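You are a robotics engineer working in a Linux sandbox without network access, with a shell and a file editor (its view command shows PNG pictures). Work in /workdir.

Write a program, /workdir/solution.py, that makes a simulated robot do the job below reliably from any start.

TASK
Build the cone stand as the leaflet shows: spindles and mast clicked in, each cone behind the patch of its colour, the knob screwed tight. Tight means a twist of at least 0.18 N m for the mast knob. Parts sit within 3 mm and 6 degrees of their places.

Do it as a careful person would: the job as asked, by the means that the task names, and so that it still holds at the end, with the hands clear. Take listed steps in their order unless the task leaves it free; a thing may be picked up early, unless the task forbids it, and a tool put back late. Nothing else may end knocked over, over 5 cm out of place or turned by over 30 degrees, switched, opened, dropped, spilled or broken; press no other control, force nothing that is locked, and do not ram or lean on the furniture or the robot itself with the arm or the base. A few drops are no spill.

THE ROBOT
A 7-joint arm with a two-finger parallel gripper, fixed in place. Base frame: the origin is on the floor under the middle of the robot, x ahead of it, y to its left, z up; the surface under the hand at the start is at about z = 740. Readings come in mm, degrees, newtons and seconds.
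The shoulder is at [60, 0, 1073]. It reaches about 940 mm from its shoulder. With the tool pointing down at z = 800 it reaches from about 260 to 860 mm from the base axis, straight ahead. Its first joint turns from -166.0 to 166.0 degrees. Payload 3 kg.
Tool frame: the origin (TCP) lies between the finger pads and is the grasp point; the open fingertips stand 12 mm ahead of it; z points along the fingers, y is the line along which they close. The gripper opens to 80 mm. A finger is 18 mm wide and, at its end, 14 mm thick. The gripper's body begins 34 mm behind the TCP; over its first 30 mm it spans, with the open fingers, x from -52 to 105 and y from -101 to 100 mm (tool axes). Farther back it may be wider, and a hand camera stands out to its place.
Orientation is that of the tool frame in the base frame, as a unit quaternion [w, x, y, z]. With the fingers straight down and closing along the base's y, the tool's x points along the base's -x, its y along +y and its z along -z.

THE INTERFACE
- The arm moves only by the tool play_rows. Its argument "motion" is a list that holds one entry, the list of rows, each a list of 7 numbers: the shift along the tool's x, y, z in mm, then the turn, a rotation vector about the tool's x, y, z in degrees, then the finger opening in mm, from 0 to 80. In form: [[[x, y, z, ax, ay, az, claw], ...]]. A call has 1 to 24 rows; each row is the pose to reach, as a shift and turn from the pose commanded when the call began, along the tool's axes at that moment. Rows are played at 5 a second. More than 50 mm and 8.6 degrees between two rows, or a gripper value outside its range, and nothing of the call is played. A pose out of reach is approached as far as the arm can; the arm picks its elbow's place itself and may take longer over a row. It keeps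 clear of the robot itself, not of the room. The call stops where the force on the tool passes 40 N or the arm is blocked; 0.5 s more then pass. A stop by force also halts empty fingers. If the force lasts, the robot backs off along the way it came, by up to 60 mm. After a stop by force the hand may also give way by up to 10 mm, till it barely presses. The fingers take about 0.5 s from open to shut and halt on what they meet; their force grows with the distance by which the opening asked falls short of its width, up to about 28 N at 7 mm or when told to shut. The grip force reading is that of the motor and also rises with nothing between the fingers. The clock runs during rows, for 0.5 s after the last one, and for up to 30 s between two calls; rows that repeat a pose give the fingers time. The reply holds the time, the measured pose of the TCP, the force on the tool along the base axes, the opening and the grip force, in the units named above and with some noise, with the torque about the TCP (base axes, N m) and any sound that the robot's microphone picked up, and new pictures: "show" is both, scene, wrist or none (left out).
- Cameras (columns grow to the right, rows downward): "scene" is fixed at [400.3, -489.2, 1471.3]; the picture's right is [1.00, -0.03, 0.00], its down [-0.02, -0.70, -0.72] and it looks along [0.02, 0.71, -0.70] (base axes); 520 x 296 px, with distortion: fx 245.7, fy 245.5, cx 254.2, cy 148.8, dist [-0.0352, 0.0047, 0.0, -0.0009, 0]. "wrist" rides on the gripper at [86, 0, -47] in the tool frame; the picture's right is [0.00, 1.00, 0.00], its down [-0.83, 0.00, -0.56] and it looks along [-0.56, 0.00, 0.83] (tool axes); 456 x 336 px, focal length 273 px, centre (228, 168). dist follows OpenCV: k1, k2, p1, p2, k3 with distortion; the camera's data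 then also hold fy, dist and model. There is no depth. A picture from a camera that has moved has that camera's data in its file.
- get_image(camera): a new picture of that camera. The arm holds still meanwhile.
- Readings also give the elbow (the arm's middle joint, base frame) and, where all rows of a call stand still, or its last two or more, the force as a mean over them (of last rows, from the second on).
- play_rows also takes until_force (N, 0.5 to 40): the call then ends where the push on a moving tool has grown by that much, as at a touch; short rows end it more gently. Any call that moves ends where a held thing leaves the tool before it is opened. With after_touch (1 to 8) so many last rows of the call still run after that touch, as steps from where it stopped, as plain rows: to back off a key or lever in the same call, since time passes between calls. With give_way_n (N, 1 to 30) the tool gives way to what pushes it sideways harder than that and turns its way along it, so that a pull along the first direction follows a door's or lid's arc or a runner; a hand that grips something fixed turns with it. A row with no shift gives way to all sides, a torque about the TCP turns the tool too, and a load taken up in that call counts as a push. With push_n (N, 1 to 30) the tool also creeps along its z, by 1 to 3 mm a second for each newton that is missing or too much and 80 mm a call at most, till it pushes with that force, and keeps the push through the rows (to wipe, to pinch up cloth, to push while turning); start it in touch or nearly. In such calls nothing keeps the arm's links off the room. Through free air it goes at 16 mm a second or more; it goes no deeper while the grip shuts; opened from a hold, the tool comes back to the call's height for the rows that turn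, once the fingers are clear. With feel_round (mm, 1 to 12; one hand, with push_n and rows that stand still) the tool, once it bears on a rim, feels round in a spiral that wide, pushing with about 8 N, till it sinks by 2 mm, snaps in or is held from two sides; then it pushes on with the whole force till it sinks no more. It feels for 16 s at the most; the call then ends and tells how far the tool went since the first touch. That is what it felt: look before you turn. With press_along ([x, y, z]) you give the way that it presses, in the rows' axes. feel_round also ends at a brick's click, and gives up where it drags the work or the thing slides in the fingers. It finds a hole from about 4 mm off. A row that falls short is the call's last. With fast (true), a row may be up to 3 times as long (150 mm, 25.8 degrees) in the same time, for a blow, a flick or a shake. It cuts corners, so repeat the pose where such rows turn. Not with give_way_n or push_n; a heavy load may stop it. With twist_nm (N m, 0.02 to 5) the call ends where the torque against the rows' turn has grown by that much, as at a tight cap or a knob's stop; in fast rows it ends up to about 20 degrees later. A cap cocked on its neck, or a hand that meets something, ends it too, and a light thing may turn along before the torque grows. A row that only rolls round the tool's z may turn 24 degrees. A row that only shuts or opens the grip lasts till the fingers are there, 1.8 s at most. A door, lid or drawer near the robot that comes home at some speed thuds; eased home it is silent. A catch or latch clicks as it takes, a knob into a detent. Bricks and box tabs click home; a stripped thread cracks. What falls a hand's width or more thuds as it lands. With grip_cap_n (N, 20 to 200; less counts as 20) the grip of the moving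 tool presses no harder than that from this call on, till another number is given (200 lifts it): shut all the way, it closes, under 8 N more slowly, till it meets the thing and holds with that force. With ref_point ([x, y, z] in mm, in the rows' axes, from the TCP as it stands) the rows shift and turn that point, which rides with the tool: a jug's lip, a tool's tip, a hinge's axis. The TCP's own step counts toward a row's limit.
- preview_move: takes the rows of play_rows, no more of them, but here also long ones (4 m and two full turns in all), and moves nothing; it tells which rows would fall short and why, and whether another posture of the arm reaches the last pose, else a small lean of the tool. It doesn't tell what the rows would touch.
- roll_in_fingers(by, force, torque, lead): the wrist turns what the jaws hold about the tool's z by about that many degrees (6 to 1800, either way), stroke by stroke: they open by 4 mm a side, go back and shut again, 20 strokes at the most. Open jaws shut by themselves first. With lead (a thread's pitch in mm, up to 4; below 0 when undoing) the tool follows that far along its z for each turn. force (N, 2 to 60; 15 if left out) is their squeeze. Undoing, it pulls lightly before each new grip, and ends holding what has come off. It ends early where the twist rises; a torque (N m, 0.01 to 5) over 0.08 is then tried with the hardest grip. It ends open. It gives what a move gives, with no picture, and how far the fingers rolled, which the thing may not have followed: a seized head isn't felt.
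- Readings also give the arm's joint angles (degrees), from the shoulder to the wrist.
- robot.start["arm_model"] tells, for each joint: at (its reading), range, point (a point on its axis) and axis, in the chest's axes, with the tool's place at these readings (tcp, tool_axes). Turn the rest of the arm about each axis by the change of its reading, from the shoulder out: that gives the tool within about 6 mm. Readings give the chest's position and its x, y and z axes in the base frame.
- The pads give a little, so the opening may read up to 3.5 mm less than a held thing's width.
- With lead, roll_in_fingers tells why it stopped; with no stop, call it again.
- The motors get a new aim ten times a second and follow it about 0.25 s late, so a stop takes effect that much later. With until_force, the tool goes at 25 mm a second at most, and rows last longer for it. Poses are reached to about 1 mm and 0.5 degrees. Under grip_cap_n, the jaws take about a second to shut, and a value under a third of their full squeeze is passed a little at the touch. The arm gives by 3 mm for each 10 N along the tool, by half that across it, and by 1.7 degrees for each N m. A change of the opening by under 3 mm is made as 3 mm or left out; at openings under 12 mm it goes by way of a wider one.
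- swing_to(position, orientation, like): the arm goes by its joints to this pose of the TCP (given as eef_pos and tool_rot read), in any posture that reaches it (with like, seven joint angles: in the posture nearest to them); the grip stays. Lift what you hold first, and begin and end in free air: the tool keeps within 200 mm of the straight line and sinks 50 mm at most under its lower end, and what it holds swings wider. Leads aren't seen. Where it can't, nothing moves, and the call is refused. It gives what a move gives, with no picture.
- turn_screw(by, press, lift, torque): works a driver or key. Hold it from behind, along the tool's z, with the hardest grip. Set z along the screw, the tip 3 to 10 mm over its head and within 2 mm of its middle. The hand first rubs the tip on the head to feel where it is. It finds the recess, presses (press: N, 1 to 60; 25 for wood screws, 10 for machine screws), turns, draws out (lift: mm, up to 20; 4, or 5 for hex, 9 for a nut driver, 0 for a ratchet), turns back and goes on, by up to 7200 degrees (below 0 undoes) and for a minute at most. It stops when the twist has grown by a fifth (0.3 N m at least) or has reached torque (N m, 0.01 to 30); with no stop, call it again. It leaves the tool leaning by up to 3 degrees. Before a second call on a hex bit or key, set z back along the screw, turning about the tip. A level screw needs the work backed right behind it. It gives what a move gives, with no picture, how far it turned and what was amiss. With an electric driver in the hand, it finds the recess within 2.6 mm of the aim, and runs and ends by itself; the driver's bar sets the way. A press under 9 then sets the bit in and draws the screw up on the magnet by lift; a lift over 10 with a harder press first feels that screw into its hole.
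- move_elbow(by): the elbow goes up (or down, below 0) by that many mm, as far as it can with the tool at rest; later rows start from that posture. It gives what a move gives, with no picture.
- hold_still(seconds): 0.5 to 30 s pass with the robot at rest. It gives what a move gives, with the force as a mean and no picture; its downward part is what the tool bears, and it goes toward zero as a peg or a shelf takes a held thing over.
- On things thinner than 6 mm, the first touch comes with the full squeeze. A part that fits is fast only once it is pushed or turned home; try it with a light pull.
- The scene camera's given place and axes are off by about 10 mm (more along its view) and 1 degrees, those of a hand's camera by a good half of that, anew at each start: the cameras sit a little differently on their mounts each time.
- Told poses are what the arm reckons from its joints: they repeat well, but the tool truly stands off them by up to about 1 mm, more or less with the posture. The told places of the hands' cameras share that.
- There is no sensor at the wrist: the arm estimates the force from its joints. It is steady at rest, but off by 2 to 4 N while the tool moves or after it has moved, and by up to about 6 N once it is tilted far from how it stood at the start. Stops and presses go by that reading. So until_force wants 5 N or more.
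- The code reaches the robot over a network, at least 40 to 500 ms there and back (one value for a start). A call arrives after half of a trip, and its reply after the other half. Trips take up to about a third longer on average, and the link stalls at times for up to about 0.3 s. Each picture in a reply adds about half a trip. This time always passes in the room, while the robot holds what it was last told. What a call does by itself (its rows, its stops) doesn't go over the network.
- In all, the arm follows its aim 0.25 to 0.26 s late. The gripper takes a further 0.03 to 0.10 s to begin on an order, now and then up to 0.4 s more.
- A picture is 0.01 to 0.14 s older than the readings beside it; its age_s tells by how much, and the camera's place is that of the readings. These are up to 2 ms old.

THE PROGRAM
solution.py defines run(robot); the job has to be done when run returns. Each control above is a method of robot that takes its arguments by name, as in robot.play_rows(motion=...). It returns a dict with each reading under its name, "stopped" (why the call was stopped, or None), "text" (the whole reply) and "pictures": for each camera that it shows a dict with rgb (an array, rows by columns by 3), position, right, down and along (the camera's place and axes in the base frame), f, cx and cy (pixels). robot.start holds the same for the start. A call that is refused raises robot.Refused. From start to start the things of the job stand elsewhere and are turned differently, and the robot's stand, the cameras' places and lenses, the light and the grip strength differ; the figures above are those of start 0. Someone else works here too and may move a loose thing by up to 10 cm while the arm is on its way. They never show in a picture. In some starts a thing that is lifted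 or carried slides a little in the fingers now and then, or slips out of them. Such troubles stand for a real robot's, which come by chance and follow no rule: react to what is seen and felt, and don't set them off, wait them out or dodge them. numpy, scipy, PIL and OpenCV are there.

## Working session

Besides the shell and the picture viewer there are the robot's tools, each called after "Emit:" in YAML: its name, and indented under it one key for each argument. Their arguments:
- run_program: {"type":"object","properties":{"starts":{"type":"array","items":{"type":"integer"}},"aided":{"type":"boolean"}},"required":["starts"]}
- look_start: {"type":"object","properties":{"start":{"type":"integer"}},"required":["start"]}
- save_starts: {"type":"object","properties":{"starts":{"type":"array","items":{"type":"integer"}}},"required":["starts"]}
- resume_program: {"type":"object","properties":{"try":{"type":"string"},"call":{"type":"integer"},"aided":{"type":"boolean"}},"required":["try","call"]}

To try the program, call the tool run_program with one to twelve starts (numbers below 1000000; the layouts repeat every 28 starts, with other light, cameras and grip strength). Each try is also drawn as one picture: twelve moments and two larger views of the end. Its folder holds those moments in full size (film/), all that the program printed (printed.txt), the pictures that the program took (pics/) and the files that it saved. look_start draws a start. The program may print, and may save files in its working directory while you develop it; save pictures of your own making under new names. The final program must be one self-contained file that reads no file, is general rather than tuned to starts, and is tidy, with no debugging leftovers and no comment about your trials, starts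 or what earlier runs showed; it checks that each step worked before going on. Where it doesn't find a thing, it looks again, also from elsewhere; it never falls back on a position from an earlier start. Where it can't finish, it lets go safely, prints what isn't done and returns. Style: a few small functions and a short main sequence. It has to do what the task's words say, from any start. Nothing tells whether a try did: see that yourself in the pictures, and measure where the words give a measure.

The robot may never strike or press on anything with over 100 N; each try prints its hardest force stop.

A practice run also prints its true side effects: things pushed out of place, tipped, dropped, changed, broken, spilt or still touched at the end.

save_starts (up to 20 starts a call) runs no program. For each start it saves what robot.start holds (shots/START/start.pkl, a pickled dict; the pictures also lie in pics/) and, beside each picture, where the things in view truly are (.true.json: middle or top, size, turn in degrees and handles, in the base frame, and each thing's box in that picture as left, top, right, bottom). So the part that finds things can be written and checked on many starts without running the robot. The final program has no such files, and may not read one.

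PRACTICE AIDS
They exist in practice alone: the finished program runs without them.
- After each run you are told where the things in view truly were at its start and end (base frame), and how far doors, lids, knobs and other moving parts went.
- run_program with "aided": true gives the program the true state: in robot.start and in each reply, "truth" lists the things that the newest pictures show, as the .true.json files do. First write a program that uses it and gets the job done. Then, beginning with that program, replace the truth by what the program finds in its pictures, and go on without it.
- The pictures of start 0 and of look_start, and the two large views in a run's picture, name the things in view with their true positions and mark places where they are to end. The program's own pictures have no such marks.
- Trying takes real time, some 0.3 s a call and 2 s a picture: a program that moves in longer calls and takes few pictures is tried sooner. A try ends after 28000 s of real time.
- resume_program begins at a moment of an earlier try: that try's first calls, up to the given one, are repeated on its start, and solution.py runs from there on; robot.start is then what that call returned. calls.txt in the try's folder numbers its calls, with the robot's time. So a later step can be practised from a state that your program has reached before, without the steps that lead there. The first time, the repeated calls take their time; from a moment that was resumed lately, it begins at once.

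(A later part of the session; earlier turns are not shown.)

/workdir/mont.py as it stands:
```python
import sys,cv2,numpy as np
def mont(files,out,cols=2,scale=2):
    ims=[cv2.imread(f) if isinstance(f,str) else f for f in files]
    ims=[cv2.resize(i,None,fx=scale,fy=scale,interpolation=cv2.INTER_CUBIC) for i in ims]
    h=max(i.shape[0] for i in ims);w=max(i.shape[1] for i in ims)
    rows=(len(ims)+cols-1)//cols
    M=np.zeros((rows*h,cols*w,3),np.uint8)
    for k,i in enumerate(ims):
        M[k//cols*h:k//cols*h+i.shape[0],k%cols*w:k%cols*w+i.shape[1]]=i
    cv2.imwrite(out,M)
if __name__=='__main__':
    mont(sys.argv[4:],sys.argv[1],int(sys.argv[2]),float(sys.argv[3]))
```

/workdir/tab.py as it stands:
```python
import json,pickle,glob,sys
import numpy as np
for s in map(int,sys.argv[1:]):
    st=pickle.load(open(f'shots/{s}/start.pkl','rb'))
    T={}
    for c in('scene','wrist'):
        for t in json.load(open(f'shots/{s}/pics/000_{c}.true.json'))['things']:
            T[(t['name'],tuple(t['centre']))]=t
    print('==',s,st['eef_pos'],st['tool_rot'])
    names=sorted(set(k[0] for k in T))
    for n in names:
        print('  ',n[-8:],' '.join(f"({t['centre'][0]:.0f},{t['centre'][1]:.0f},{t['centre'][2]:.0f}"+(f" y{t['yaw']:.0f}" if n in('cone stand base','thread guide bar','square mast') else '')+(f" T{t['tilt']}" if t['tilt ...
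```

View /workdir/v/b.png

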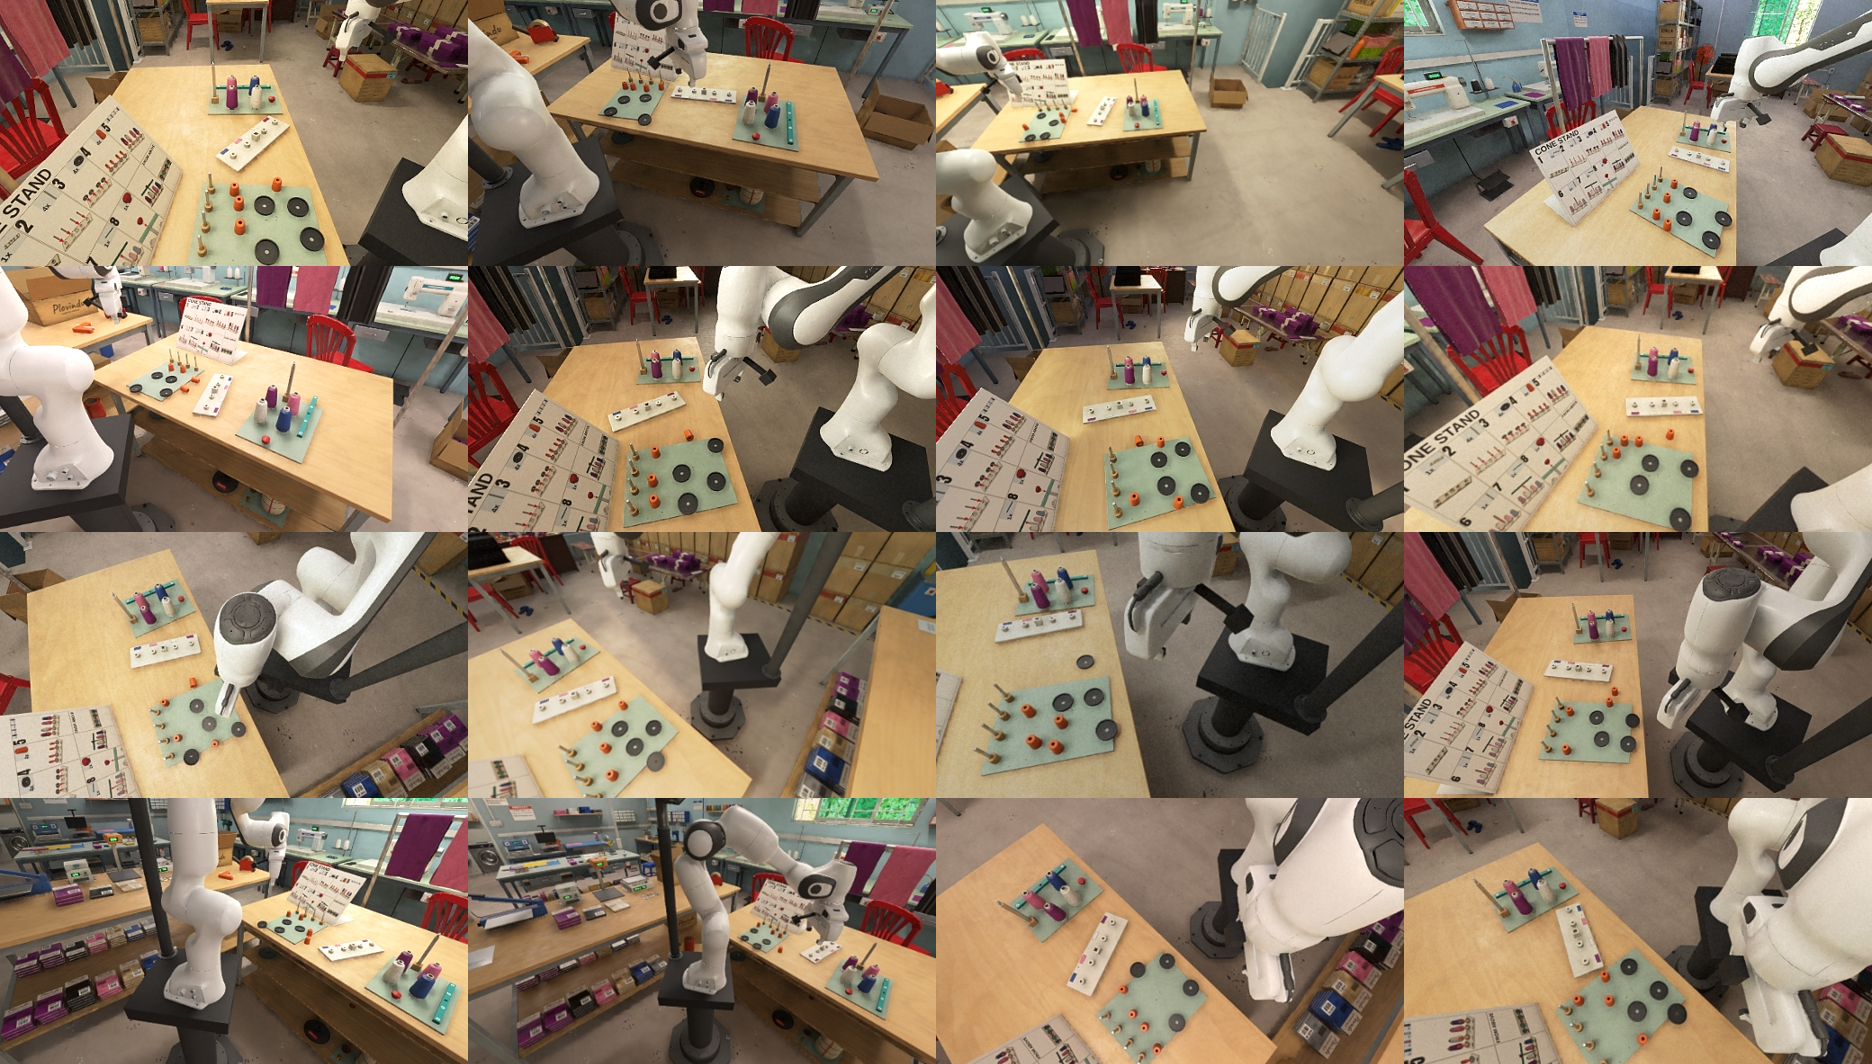

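```bash
cd /workdir; python3 - <<'E'
import pickle,numpy as np
s=pickle.load(open('shots/0/start.pkl','rb'))
c=s['pictures']['scene']
def hit(u,v,z):
    d=c['along']+c['right']*(u-c['cx'])/c['f']+c['down']*(v-c['cy'])/c['f']
    return c['position']+d*(z-c['position'][2])/d[2]
for p in [(780,230),(955,320),(1012,287),(520,315),(1530,458),(640,372),(742,440),(872,340),(960,605),(1162,715),(1228,525)]:
    print(p,hit(p[0]/3,p[1]/3,740).round())
for z in (900,950,1000): print(hit(838/3,75/3,z).round(),hit(1042/3,150/3,z).round())
E
cat > lib0.py <<'E'
import numpy as np, pickle, cv2
from scipy.spatial.transform import Rotation as Rot
def rot_of(q): return Rot.from_quat([q[1],q[2],q[3],q[0]]).as_matrix()
def Rz(a): return Rot.from_euler('z',a,degrees=True).as_matrix()
def Ry(a): return Rot.from_euler('y',a,degrees=True).as_matrix()
def Rx(a): return Rot.from_euler('x',a,degrees=True).as_matrix()
DOWN=np.diag([-1.,1,-1])
def pose(yaw,tilt=0): return Rz(yaw)@Ry(-tilt)@DOWN
CAM=np.array([86.,0,-47]); 
class Arm:
    def __init__(s,robot):
        s.r=robot; s.last=robot.start; s.p=np.array(s.last['eef_pos']); s.R=rot_of(s.last['tool_rot']); s.g=80; s.log=[]
    def go(s,p,R=None,g=None,step=45,show='none',**kw):
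        R=s.R if R is None else R; g=s.g if g is None else g
        p=np.array(p,float)
        while True:
            d=s.R.T@(p-s.p); w=Rot.from_matrix(s.R.T@R).as_rotvec(degrees=True)
            n=max(1,int(np.ceil(max(np.linalg.norm(d)/step,np.linalg.norm(w)/8))))
            m=min(n,24)
            rows=[[*map(float,d*k/n),*map(float,w*k/n),float(g)] for k in range(1,m+1)]
            if show!='none' and m==n: kw['show']=show
            s.last=s.r.play_rows(motion=[rows],**kw)
            s.g=g
            if s.last['stopped']:
                print('STOP',s.last['stopped']); s.sync(); return s.last
            s.p=s.p+s.R@d*m/n; s.R=s.R@Rot.from_rotvec(w*m/n,degrees=True).as_matrix()
            if m==n: return s.last
    def sync(s):
        s.p=np.array(s.last['eef_pos']); s.R=rot_of(s.last['tool_rot'])
    def pic(s,name,cam='wrist'):
        r=s.r.get_image(camera=cam); s.log.append((name,r)); 
        pickle.dump(s.log,open('log.pkl','wb'))
        return r
    def look(s,target,dist,yaw,tilt,name):
        R=pose(yaw,tilt); along=R@np.array([-0.5621,0,0.827])
        p=np.array(target)-along*dist-R@CAM
        s.go(p,R); print(name,p.round(),np.round(np.array(s.last['eef_pos'])-p,1),s.last['joint angles'])
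        return s.pic(name)
E
cat lib0.py > solution.py; cat >> solution.py <<'E'
def run(robot):
    a=Arm(robot)
    a.look([630,660,860],400,50,15,'leaf')
    print(a.last['text'])
    a.look([540,700,900],260,65,25,'leaf1')
    a.look([700,610,900],260,50,25,'leaf2')
    a.look([540,690,830],260,65,15,'leaf3')
    a.look([700,590,830],260,50,15,'leaf4')
    a.go([500,300,1000],pose(40,0))
    a.look([694,280,760],280,53,-25,'base')
    a.look([694,280,760],170,53,-10,'base2')
    a.go([550,250,1000],pose(40,0))
    a.look([510,500,780],200,45,0,'spin')
    a.look([420,340,760],200,45,-10,'dish')
    a.go([550,250,1050],pose(20,0))
    a.look([820,0,780],330,0,0,'cones')
    a.look([870,110,850],260,0,20,'mast')
    print(a.last['text'])
    print(a.log[-1][1]['truth'])
E
```

```text
(780, 230) [475. 886. 740.]
(955, 320) [762. 560. 740.]
(1012, 287) [888. 661. 740.]
(520, 315) [ 10. 597. 740.]
(1530, 458) [1493.  205.  740.]
(640, 372) [233. 433. 740.]
(742, 440) [393. 273. 740.]
(872, 340) [611. 507. 740.]
(960, 605) [644. -12. 740.]
(1162, 715) [ 823. -150.  740.]
(1228, 525) [1013.   98.  740.]
[ 625. 1306.  900.] [967. 879. 900.]
[ 605. 1149.  950.] [917. 759. 950.]
[ 586.  992. 1000.] [ 867.  639. 1000.]
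```

```bash
cd /workdir; cat lib0.py > solution.py; cat >> solution.py <<'E'
def run(robot):
    a=Arm(robot)
    a.look([670,760,870],480,45,25,'leaf')
    print(a.last['text'])
    a.look([600,850,930],260,45,25,'leaf1')
    a.look([750,690,930],260,45,25,'leaf2')
    a.look([720,660,810],260,45,20,'leaf4')
    a.look([570,810,810],260,45,20,'leaf3')
    a.go([500,300,1000],pose(40,0))
    a.look([694,280,760],280,53,-25,'base')
    a.look([694,280,760],190,53,-10,'base2')
    a.go([550,250,1000],pose(40,0))
    a.look([510,500,780],200,45,0,'spin')
    a.look([420,340,760],200,45,-10,'dish')
    a.go([550,250,1050],pose(20,0))
    a.look([820,0,780],330,0,0,'cones')
    a.look([870,110,850],260,0,20,'mast')
    print(a.last['text'])
    print(a.log[-1][1]['truth'])
E
```

```text
(no output)
```

Emit:
run_program:
  starts: [0]
  aided: true

```text
start 0: the program ran to its end; ended at 36 s after 25 calls; force stops 0; side effects: none; picture: runs/004_start0/film.png
truly, at the start (base frame, mm): cone stand base middle [694.0, 280.0, 760.0], turned -127.0 degrees; cone dish middle [314.0, 363.0, 752.0], turned -44.0 degrees; cone holder middle [427.0, 385.0, 765.0], turned -51.0 degrees; overlock cone middle [779.0, 80.0, 798.0], turned -144.0 degrees; cone dish middle [360.0, 251.0, 752.0], turned 133.0 degrees; cone holder middle [438.0, 489.0, 765.0], turned -173.0 degrees; overlock cone middle [729.0, 3.0, 798.0], turned 145.0 degrees; cone dish middle [346.0, 445.0, 752.0], turned 21.0 degrees; cone holder middle [389.0, 320.0, 765.0], turned 53.0 degrees; overlock cone middle [870.0, 31.0, 798.0], turned -37.0 degrees; cone dish middle [468.0, 336.0, 752.0], turned -147.0 degrees; cone holder middle [525.0, 395.0, 765.0], turned -44.0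 degrees; overlock cone middle [805.0, -61.0, 798.0], turned 65.0 degrees; thread guide bar middle [896.0, -58.0, 754.0], turned 53.0 degrees; spindle middle [489.0, 520.0, 788.0], turned -44.0 degrees; spindle middle [530.0, 481.0, 788.0], turned -44.0 degrees
truly, at the end (base frame, mm): cone stand base middle [694.0, 280.0, 760.0], turned -127.0 degrees; cone dish middle [314.0, 363.0, 752.0], turned -44.0 degrees; cone holder middle [427.0, 385.0, 765.0], turned -51.0 degrees; overlock cone middle [779.0, 80.0, 798.0], turned -144.0 degrees; cone dish middle [360.0, 251.0, 752.0], turned 133.0 degrees; cone holder middle [438.0, 489.0, 765.0], turned -173.0 degrees; overlock cone middle [729.0, 3.0, 798.0], turned 145.0 degrees; cone dish middle [346.0, 445.0, 752.0], turned 21.0 degrees; cone holder middle [389.0, 320.0, 765.0], turned 53.0 degrees; overlock cone middle [870.0, 31.0, 798.0], turned -37.0 degrees; cone dish middle [468.0, 336.0, 752.0], turned -147.0 degrees; cone holder middle [525.0, 395.0, 765.0], turned -44.0 degrees; overlock cone middle [805.0, -61.0, 798.0], turned 65.0 degrees; thread guide bar middle [896.0, -58.0, 754.0], turned 53.0 degrees; square mast middle [878.0, 116.0, 840.0], turned -37.0 degrees; mast knob middle [729.0, -79.0, 758.0], turned -37.0 degrees
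6, -9.2, 106.8, 0.5, 31.2, 8.8]
elbow: [252.0, 44.1, 1332.9]
joints allow a turn about the tool's z of: [140.0, -250.0]
chest position: [-0.1, -0.3, 1072.9]
chest axes: [[1.0, 0.0, 0.0002], [0.0, 1.0, 0.0001], [-0.0002, -0.0001, 1.0]]
[{'name': 'cone stand base', 'centre': [694.0, 280.0, 760.0], 'size': [304.0, 100.0, 40.0], 'yaw': -127.0, 'tilt': 0, 'foot_top_z': [740.0, 780.0]}, {'name': 'cone dish', 'centre': [314.0, 363.0, 752.0], 'size': [56.0, 56.0, 9.0], 'yaw': -44.0, 'tilt': 0, 'foot_top_z': [748.0, 757.0]}, {'name': 'cone holder', 'centre': [427.0, 385.0, 765.0], 'size': [29.0, 28.0, 35.0], 'yaw': -51.0, 'tilt': 0, 'foot_top_z': [748.0, 783.0]}, {'name': 'overlock cone', 'centre': [779.0, 80.0, 798.0], 'size': [52.0, 49.0, 100.0], 'yaw': -144.0, 'tilt': 0, 'foot_top_z': [748.0, 848.0]}, {'name': 'cone dish', 'centre': [360.0, 251.0, 752.0], 'size': [56.0, 56.0, 9.0], 'yaw': 133.0, 'tilt': 16, 'foot_top_z': [739.0, 764.0]}, {'name': 'cone holder', 'centre': [438.0, 489.0, 765.0], 'size': [29.0, 28.0, 35.0], 'yaw': -173.0, 'tilt': 0, 'foot_top_z': [748.0, 783.0]}, {'name': 'overlock cone', 'centre': [729.0, 3.0, 798.0], 'size': [52.0, 49.0, 100.0], 'yaw': 145.0, 'tilt': 0, 'foot_top_z': [748.0, 848.0]}, {'name': 'cone dish', 'centre': [346.0, 445.0, 752.0], 'size': [56.0, 56.0, 9.0], 'yaw': 21.0, 'tilt': 0, 'foot_top_z': [748.0, 757.0]}, {'name': 'cone holder', 'centre': [389.0, 320.0, 765.0], 'size': [29.0, 28.0, 35.0], 'yaw': 53.0, 'tilt': 0, 'foot_top_z': [748.0, 783.0]}, {'name': 'overlock cone', 'centre': [870.0, 31.0, 798.0], 'size': [52.0, 49.0, 100.0], 'yaw': -37.0, 'tilt': 0, 'foot_top_z': [748.0, 848.0]}, {'name': 'cone dish', 'centre': [468.0, 336.0, 752.0], 'size': [56.0, 56.0, 9.0], 'yaw': -147.0, 'tilt': 0, 'foot_top_z': [748.0, 757.0]}, {'name': 'cone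 holder', 'centre': [525.0, 395.0, 765.0], 'size': [29.0, 28.0, 35.0], 'yaw': -44.0, 'tilt': 0, 'foot_top_z': [748.0, 783.0]}, {'name': 'overlock cone', 'centre': [805.0, -61.0, 798.0], 'size': [52.0, 49.0, 100.0], 'yaw': 65.0, 'tilt': 0, 'foot_top_z': [748.0, 848.0]}, {'name': 'thread guide bar', 'centre': [896.0, -58.0, 754.0], 'size': [260.0, 18.0, 12.0], 'yaw': 53.0, 'tilt': 0, 'foot_top_z': [748.0, 760.0]}, {'name': 'square mast', 'centre': [878.0, 116.0, 840.0], 'size': [12.0, 12.0, 185.0], 'yaw': -37.0, 'tilt': 0, 'foot_top_z': [748.0, 932.0]}, {'name': 'mast knob', 'centre': [729.0, -79.0, 758.0], 'size': [30.0, 30.0, 21.0], 'yaw': -37.0, 'tilt': 0, 'foot_top_z': [748.0, 769.0]}]
```

```bash
cd /workdir; ls runs/004_start0 runs/004_start0/pics; cat runs/004_start0/printed.txt | cut -c1-250 | head -50; cd runs/004_start0; python3 - <<'E'
import pickle,sys,cv2
sys.path.insert(0,'/workdir')
from mont import mont
L=pickle.load(open('log.pkl','rb'))
ims=[r['pictures']['wrist']['rgb'][:,:,::-1] for n,r in L]
mont(ims[1:5],'/workdir/v/a.png',2,2)
mont(ims[5:11],'/workdir/v/b.png',2,2)
mont(ims[0:1],'/workdir/v/c.png',1,3)
E
```

```text
runs/004_start0:
calls.txt
film
film.png
log.pkl
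pics
printed.txt
solution.py

runs/004_start0/pics:
000_scene.json
000_scene.png
000_wrist.json
000_wrist.png
002_wrist.json
002_wrist.png
004_wrist.json
004_wrist.png
007_wrist.json
007_wrist.png
010_wrist.json
010_wrist.png
012_wrist.json
012_wrist.png
016_wrist.json
016_wrist.png
018_wrist.json
018_wrist.png
022_wrist.json
022_wrist.png
025_wrist.json
025_wrist.png
028_wrist.json
028_wrist.png
031_wrist.json
031_wrist.png
leaf [ 448.  538. 1109.] [-0.8  0.4  1.1] [43.4, 7.3, 11.8, 111.8, -9.5, 36.9, 16.1]
t: 2.1
eef_pos: [446.8, 538.0, 1110.6]
tool_rot: [0.199, -0.374, 0.902, 0.082]
wrist_force: [-0.9, 0.9, 0.3]
ft_torque: [0.02, 0.03, -0.36]
finger_gap: 79.9
grip_force: 0.0
joint angles: [43.4, 7.3, 11.8, 111.8, -9.5, 36.9, 16.1]
elbow: [136.0, 95.0, 1376.1]
joints allow a turn about the tool's z of: [100.0, -230.0]
chest position: [-0.0, -0.4, 1072.9]
chest axes: [[1.0, 0.0, 0.0001], [0.0, 1.0, 0.0002], [-0.0001, -0.0002, 1.0]]
leaf1 [ 511.  761. 1057.] [ -4.3 -13.9   2.8] [57.9, 64.9, 9.2, 25.9, -16.2, 65.7, 18.6]
leaf2 [ 661.  601. 1057.] [ -5.2 -12.9   2.2] [38.7, 44.4, 9.5, 62.8, -8.4, 48.4, 3.3]
leaf4 [639. 579. 947.] [ -3.8 -13.5   3. ] [37.9, 45.2, 9.0, 75.6, -8.9, 39.9, 4.0]
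leaf3 [489. 729. 947.] [ -4.  -13.8   3.2] [56.1, 51.7, 6.3, 63.4, -13.8, 46.4, 22.2]
base [702. 291. 957.] [ -4.4 -13.6   2.7] [26.2, 51.8, 1.1, 53.6, -11.6, 97.4, -25.3]
base2 [693. 279. 872.] [ -3.8 -13.5   1.8] [22.3, 41.5, 2.2, 85.3, -7.0, 62.4, -25.0]
spin [491. 481. 898.] [ -3.3 -14.5   3.4] [36.6, 26.7, 11.6, 108.4, -7.1, 45.3, 7.0]
dish [416. 336. 881.] [ -3.4 -13.7   3.1] [30.7, 10.5, 11.8, 134.5, -3.6, 45.1, 0.2]
cones [ 721.    0. 1006.] [ -3.3 -13.7   1.9] [8.0, 22.5, -10.6, 97.7, 4.8, 60.3, -4.1]
mast [756. 110. 987.] [ -4.1 -13.8   3.3] [16.8, 22.6, -9.2, 106.8, 0.5, 31.2, 8.8]
t: 35.8
eef_pos: [751.9, 96.2, 990.6]
tool_rot: [0.173, 0.003, 0.985, -0.001]
wrist_force: [0.2, 0.2, 0.0]
ft_torque: [0.06, 0.05, -0.26]
finger_gap: 79.9
grip_force: 0.0
joint angles: [16.8, 22.6, -9.2, 106.8, 0.5, 31.2, 8.8]
elbow: [252.0, 44.1, 1332.9]
joints allow a turn about the tool's z of: [140.0, -250.0]
chest position: [-0.1, -0.3, 1072.9]
chest axes: [[1.0, 0.0, 0.0002], [0.0, 1.0, 0.0001], [-0.0002, -0.0001, 1.0]]
[{'name': 'cone stand base', 'centre': [694.0, 280.0, 760.0], 'size': [304.0, 100.0, 40.0], 'yaw': -127.0, 'tilt': 0, 'foot_top_z': [740.0, 780.0]}, {'name': 'cone dish', 'centre': [314.0, 363.0, 752.0], 'size': [56.0, 56.0, 9.0], 'yaw': -44.0, 'tilt
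```

View /workdir/v/a.png

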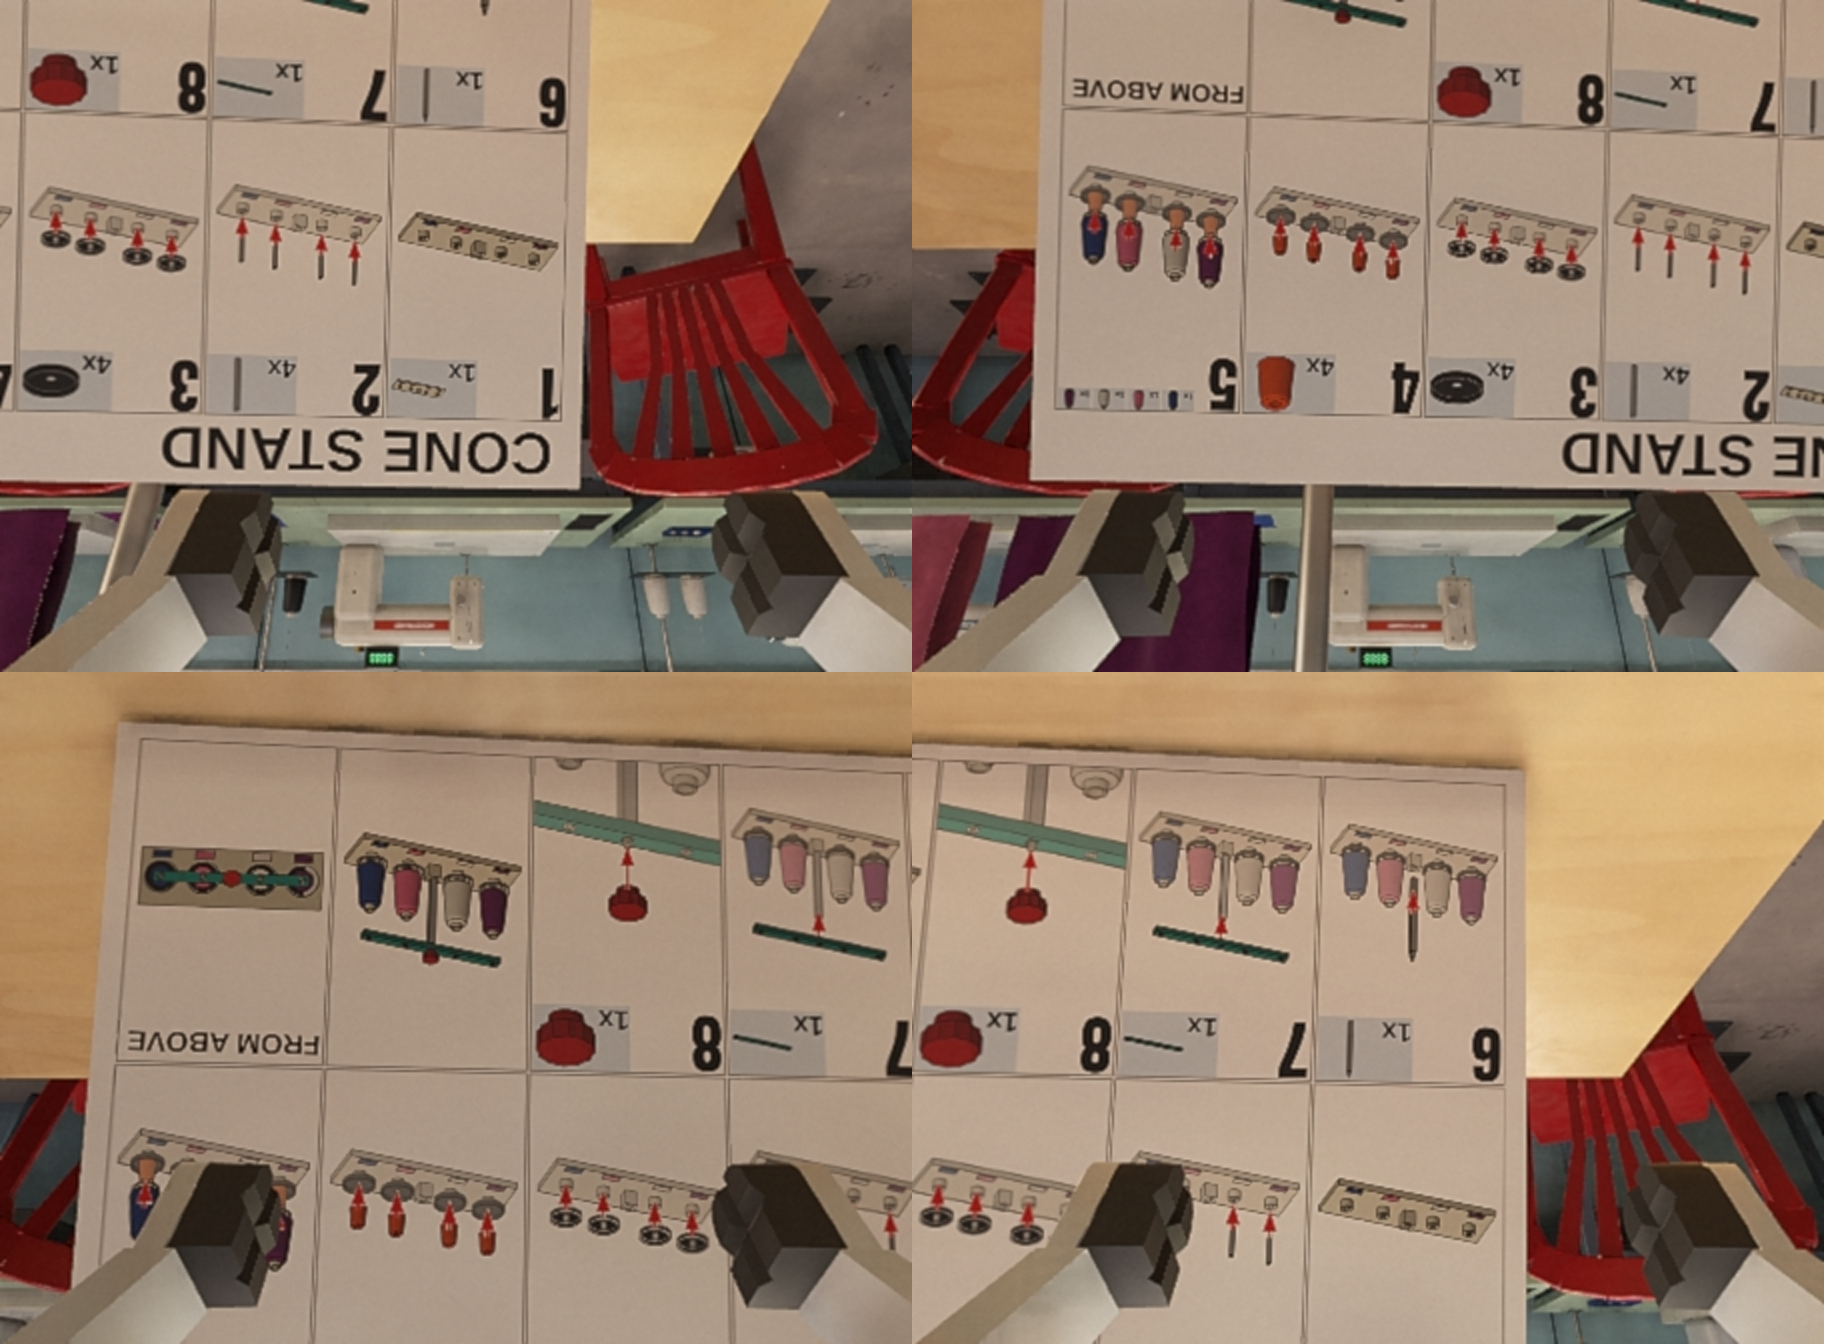

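View /workdir/v/b.png

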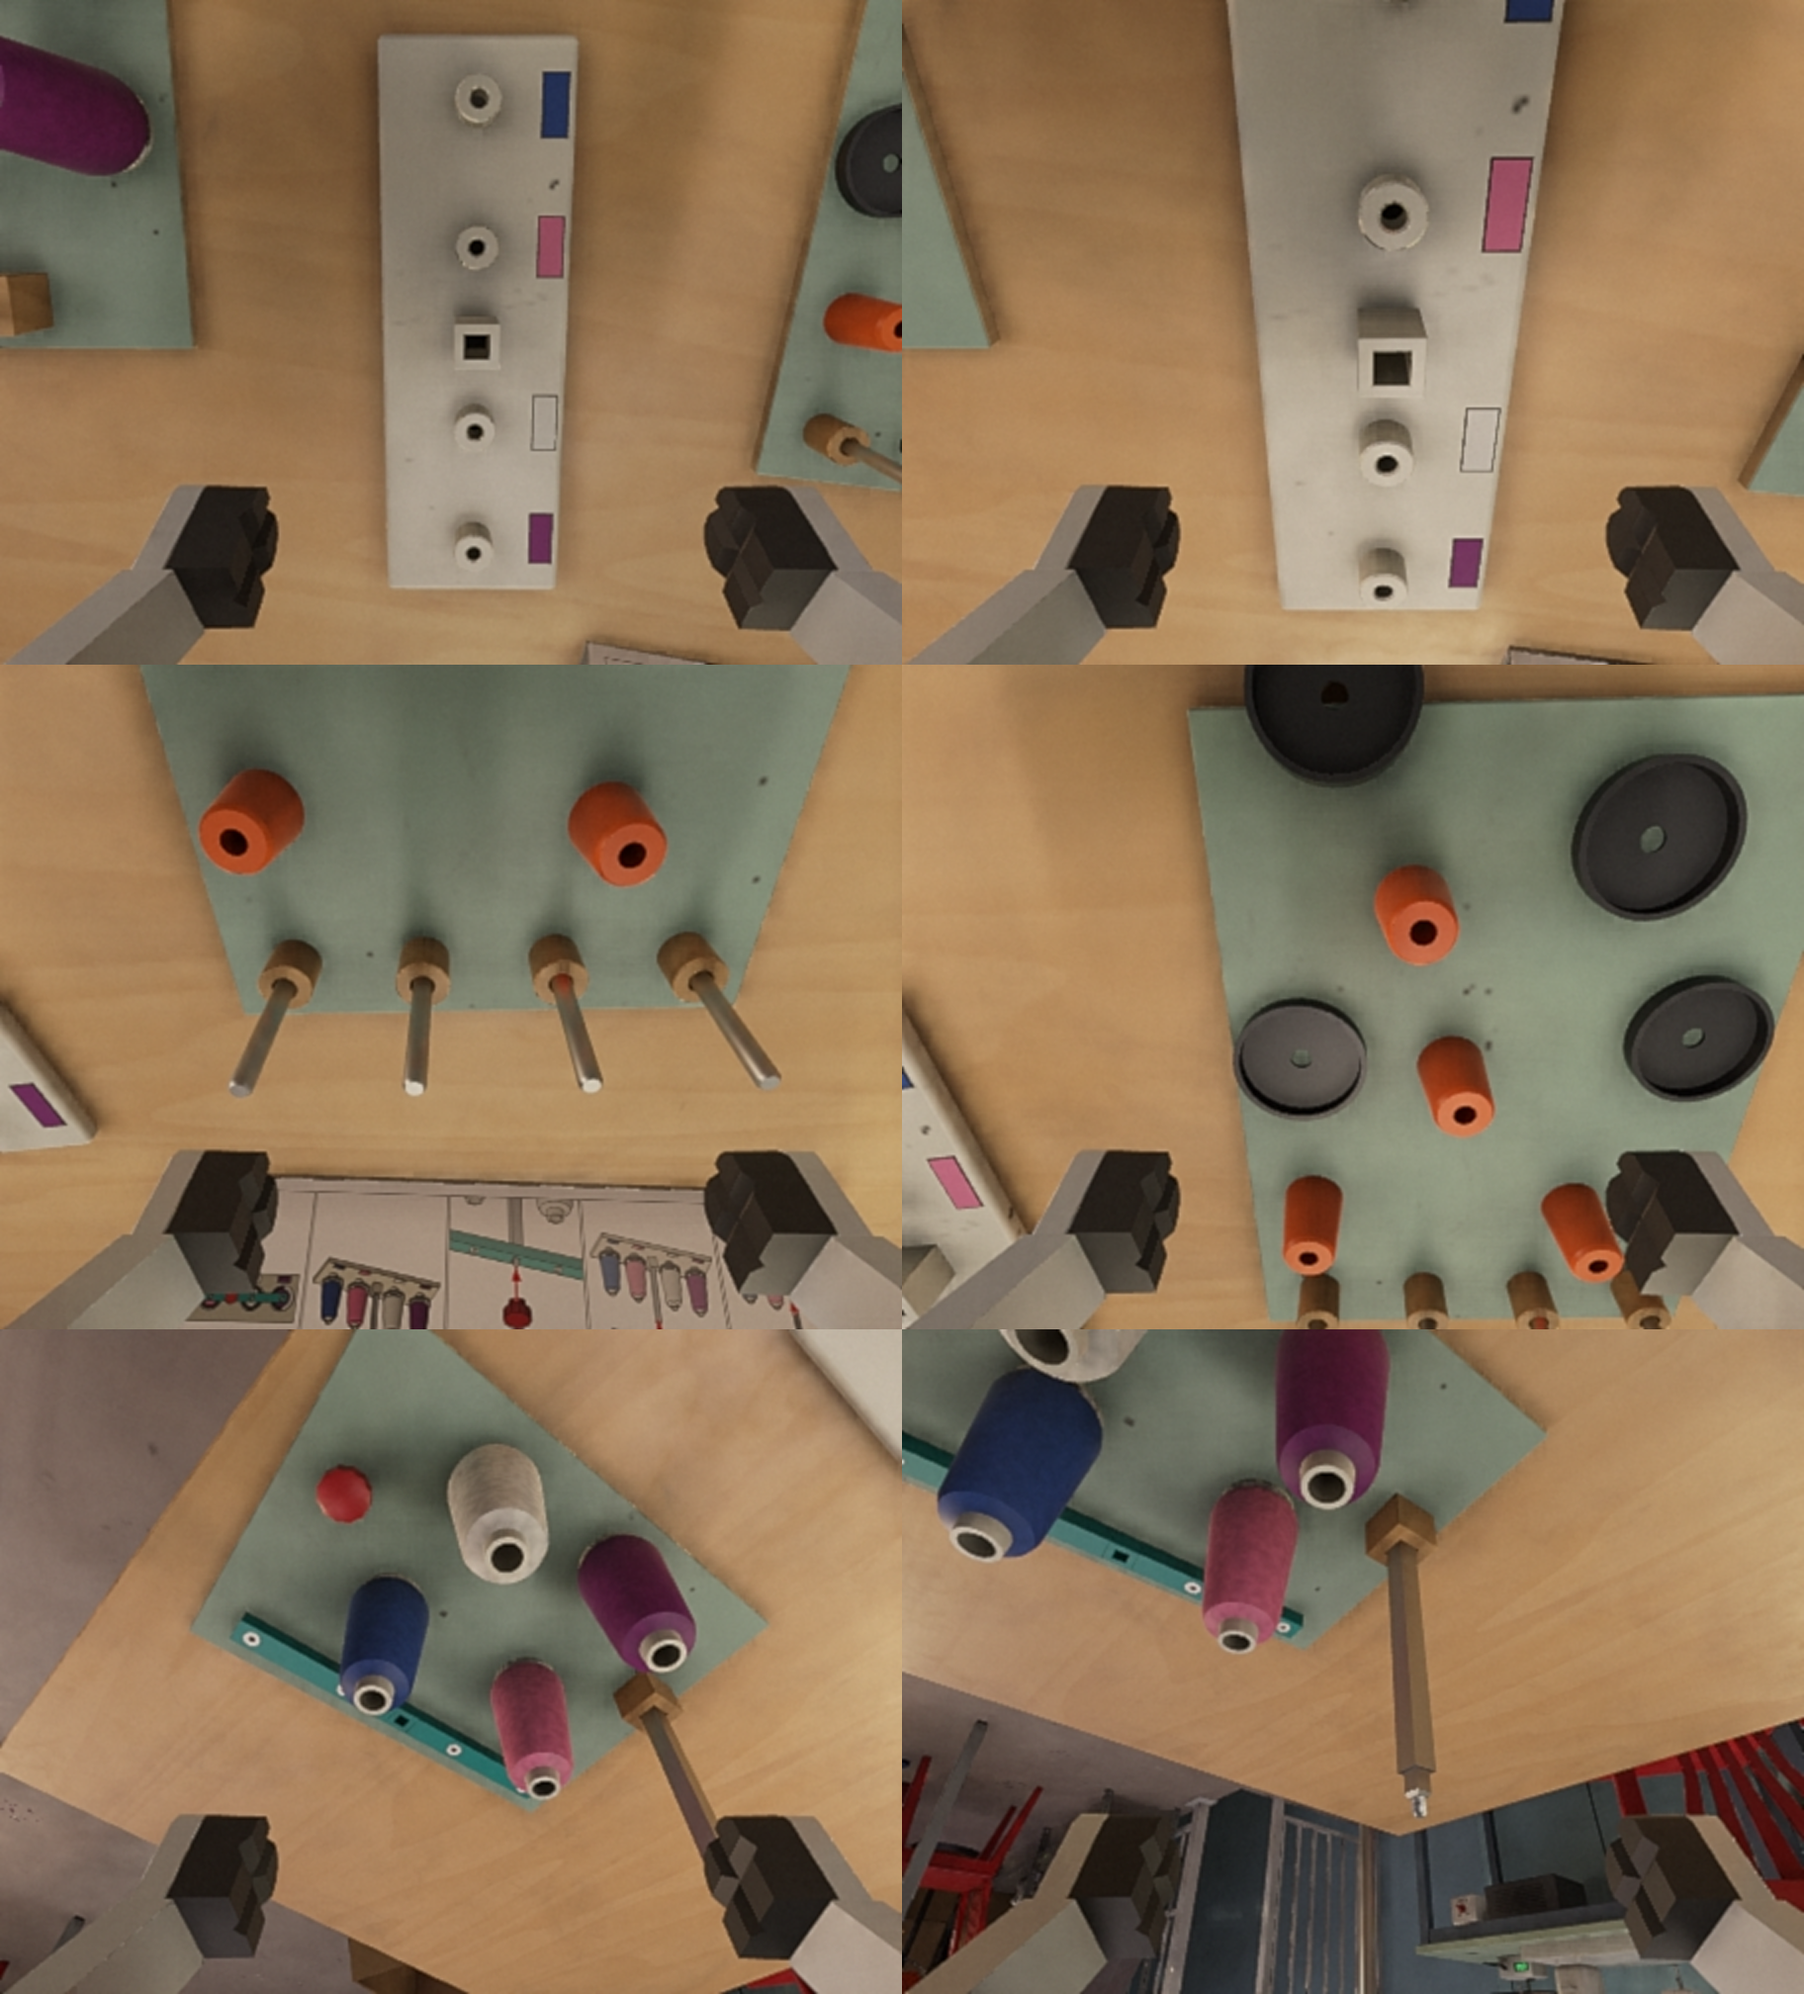

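View /workdir/runs/004_start0/film.png

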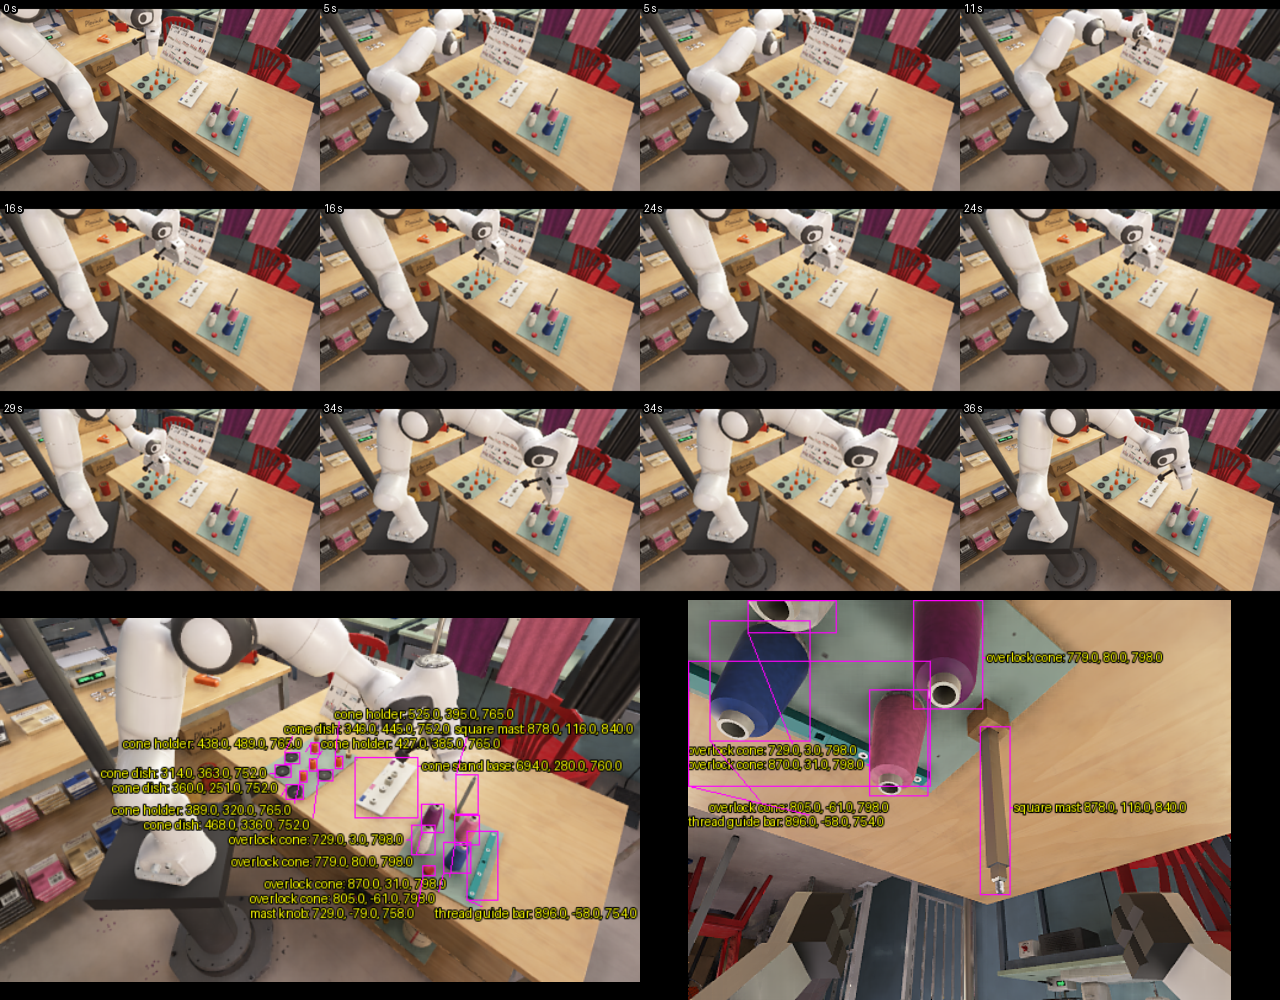

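```bash
cd /workdir
python3 - <<'E'
import pickle,numpy as np
from lib0 import *
np.set_printoptions(precision=2,suppress=True,linewidth=200)
for s in list(range(0,28,2))+[28,29,32]:
    st=pickle.load(open(f'shots/{s}/start.pkl','rb'))
    R=rot_of(st['tool_rot']);p=np.array(st['eef_pos']);c=st['pictures']['wrist'];sc=st['pictures']['scene']
    print(s,R.T@(c['position']-p),R.T@c['along'],R.T@c['right'],c['f'],c['cx'],c['cy'],c['rgb'].shape,c.get('dist'),'| scene',sc['position'].round(),sc['f'])
E
cat runs/004_start0/calls.txt | head -8 | cut -c1-200
python3 - <<'E'
import cv2,sys
sys.path.insert(0,'/workdir')
from mont import mont
a=cv2.imread('/workdir/shots/6/pics/000_scene.png')[0:150,320:500]
b=cv2.imread('/workdir/shots/22/pics/000_scene.png')[20:170,180:360]
c=cv2.imread('/workdir/shots/8/pics/000_scene.png')[40:190,0:180]
d=cv2.imread('/workdir/shots/3/pics/000_scene.png')[0:150,340:520]
e=cv2.imread('/workdir/shots/17/pics/000_scene.png')[20:170,230:410]
f=cv2.imread('/workdir/runs/004_start0/pics/016_wrist.png')[186:336,30:210]
mont([a,b,c,d,e,f],'/workdir/v/a.png',3,3)
E
```

```text
0 [ 86.2  -0.1 -48.3] [-0.56  0.    0.83] [0. 1. 0.] 273.3 228.0 168.0 (336, 456, 3) None | scene [ 400. -489. 1471.] 245.7
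2 [ 85.4   0.  -48.1] [-0.56 -0.    0.83] [-0.  1.  0.] 273.3 228.0 168.0 (336, 456, 3) None | scene [  57. -643. 1470.] 210.1
4 [ 85.8    0.34 -48.3 ] [-0.56 -0.    0.83] [-0.  1.  0.] 273.3 228.0 168.0 (336, 456, 3) None | scene [  46. -640. 1471.] 179.2
6 [ 86.2   0.4 -47.7] [-0.56  0.    0.83] [-0.  1. -0.] 273.3 228.0 168.0 (336, 456, 3) None | scene [ 227.  646. 1309.] 226.7
8 [ 85.7   -0.37 -47.83] [-0.56  0.    0.83] [ 0.  1. -0.] 273.3 228.0 168.0 (336, 456, 3) None | scene [ 218.  504. 1467.] 203.1
10 [ 86.    0.1 -48. ] [-0.56 -0.    0.83] [-0.  1.  0.] 273.3 228.0 168.0 (336, 456, 3) None | scene [  55.  491. 1311.] 227.2
12 [ 86.1   0.  -48.1] [-0.56 -0.    0.83] [0. 1. 0.] 273.3 228.0 168.0 (336, 456, 3) None | scene [ 228.  642. 1312.] 255.3
14 [ 85.7   -0.4  -48.07] [-0.56 -0.    0.83] [-0.  1.  0.] 273.3 228.0 168.0 (336, 456, 3) None | scene [ 229. -643. 1472.] 198.4
16 [ 86.   -0.3 -48.1] [-0.56  0.    0.83] [-0.  1. -0.] 273.3 228.0 168.0 (336, 456, 3) None | scene [ 403. -488. 1312.] 242.3
18 [ 85.7    0.35 -47.9 ] [-0.56  0.    0.83] [ 0.  1. -0.] 273.3 228.0 168.0 (336, 456, 3) None | scene [ 226.  641. 1311.] 205.9
20 [ 85.9   0.4 -48.1] [-0.56  0.    0.83] [ 0.  1. -0.] 273.3 228.0 168.0 (336, 456, 3) None | scene [ 222.  495. 1467.] 198.8
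22 [ 85.9   -0.1  -48.03] [-0.56  0.    0.83] [ 0.  1. -0.] 273.3 228.0 168.0 (336, 456, 3) None | scene [  54.  642. 1310.] 249.1
24 [ 85.8    0.3  -47.93] [-0.56 -0.    0.83] [-0.  1.  0.] 273.3 228.0 168.0 (336, 456, 3) None | scene [ 218. -488. 1313.] 217.6
26 [ 86.3   -0.03 -47.7 ] [-0.56 -0.    0.83] [0. 1. 0.] 273.3 228.0 168.0 (336, 456, 3) None | scene [ 400.  495. 1467.] 221.2
28 [ 86.1   0.4 -47.9] [-0.56 -0.    0.83] [-0.  1. -0.] 273.3 228.0 168.0 (336, 456, 3) None | scene [  62.  499. 1312.] 253.6
29 [ 85.6   -0.4  -48.27] [-0.56  0.    0.83] [-0.  1. -0.] 273.3 228.0 168.0 (336, 456, 3) None | scene [  61.  648. 1312.] 214.5
32 [ 85.5  -0.1 -48.1] [-0.56 -0.    0.83] [-0.  1.  0.] 273.3 228.0 168.0 (336, 456, 3) None | scene [ 226.  494. 1469.] 228.1
1 2.1 s play_rows
2 2.4 s get_image
3 4.9 s play_rows
4 5.3 s get_image
5 8.3 s play_rows
6 8.6 s get_image
7 10.9 s play_rows
8 11.2 s get_image
```

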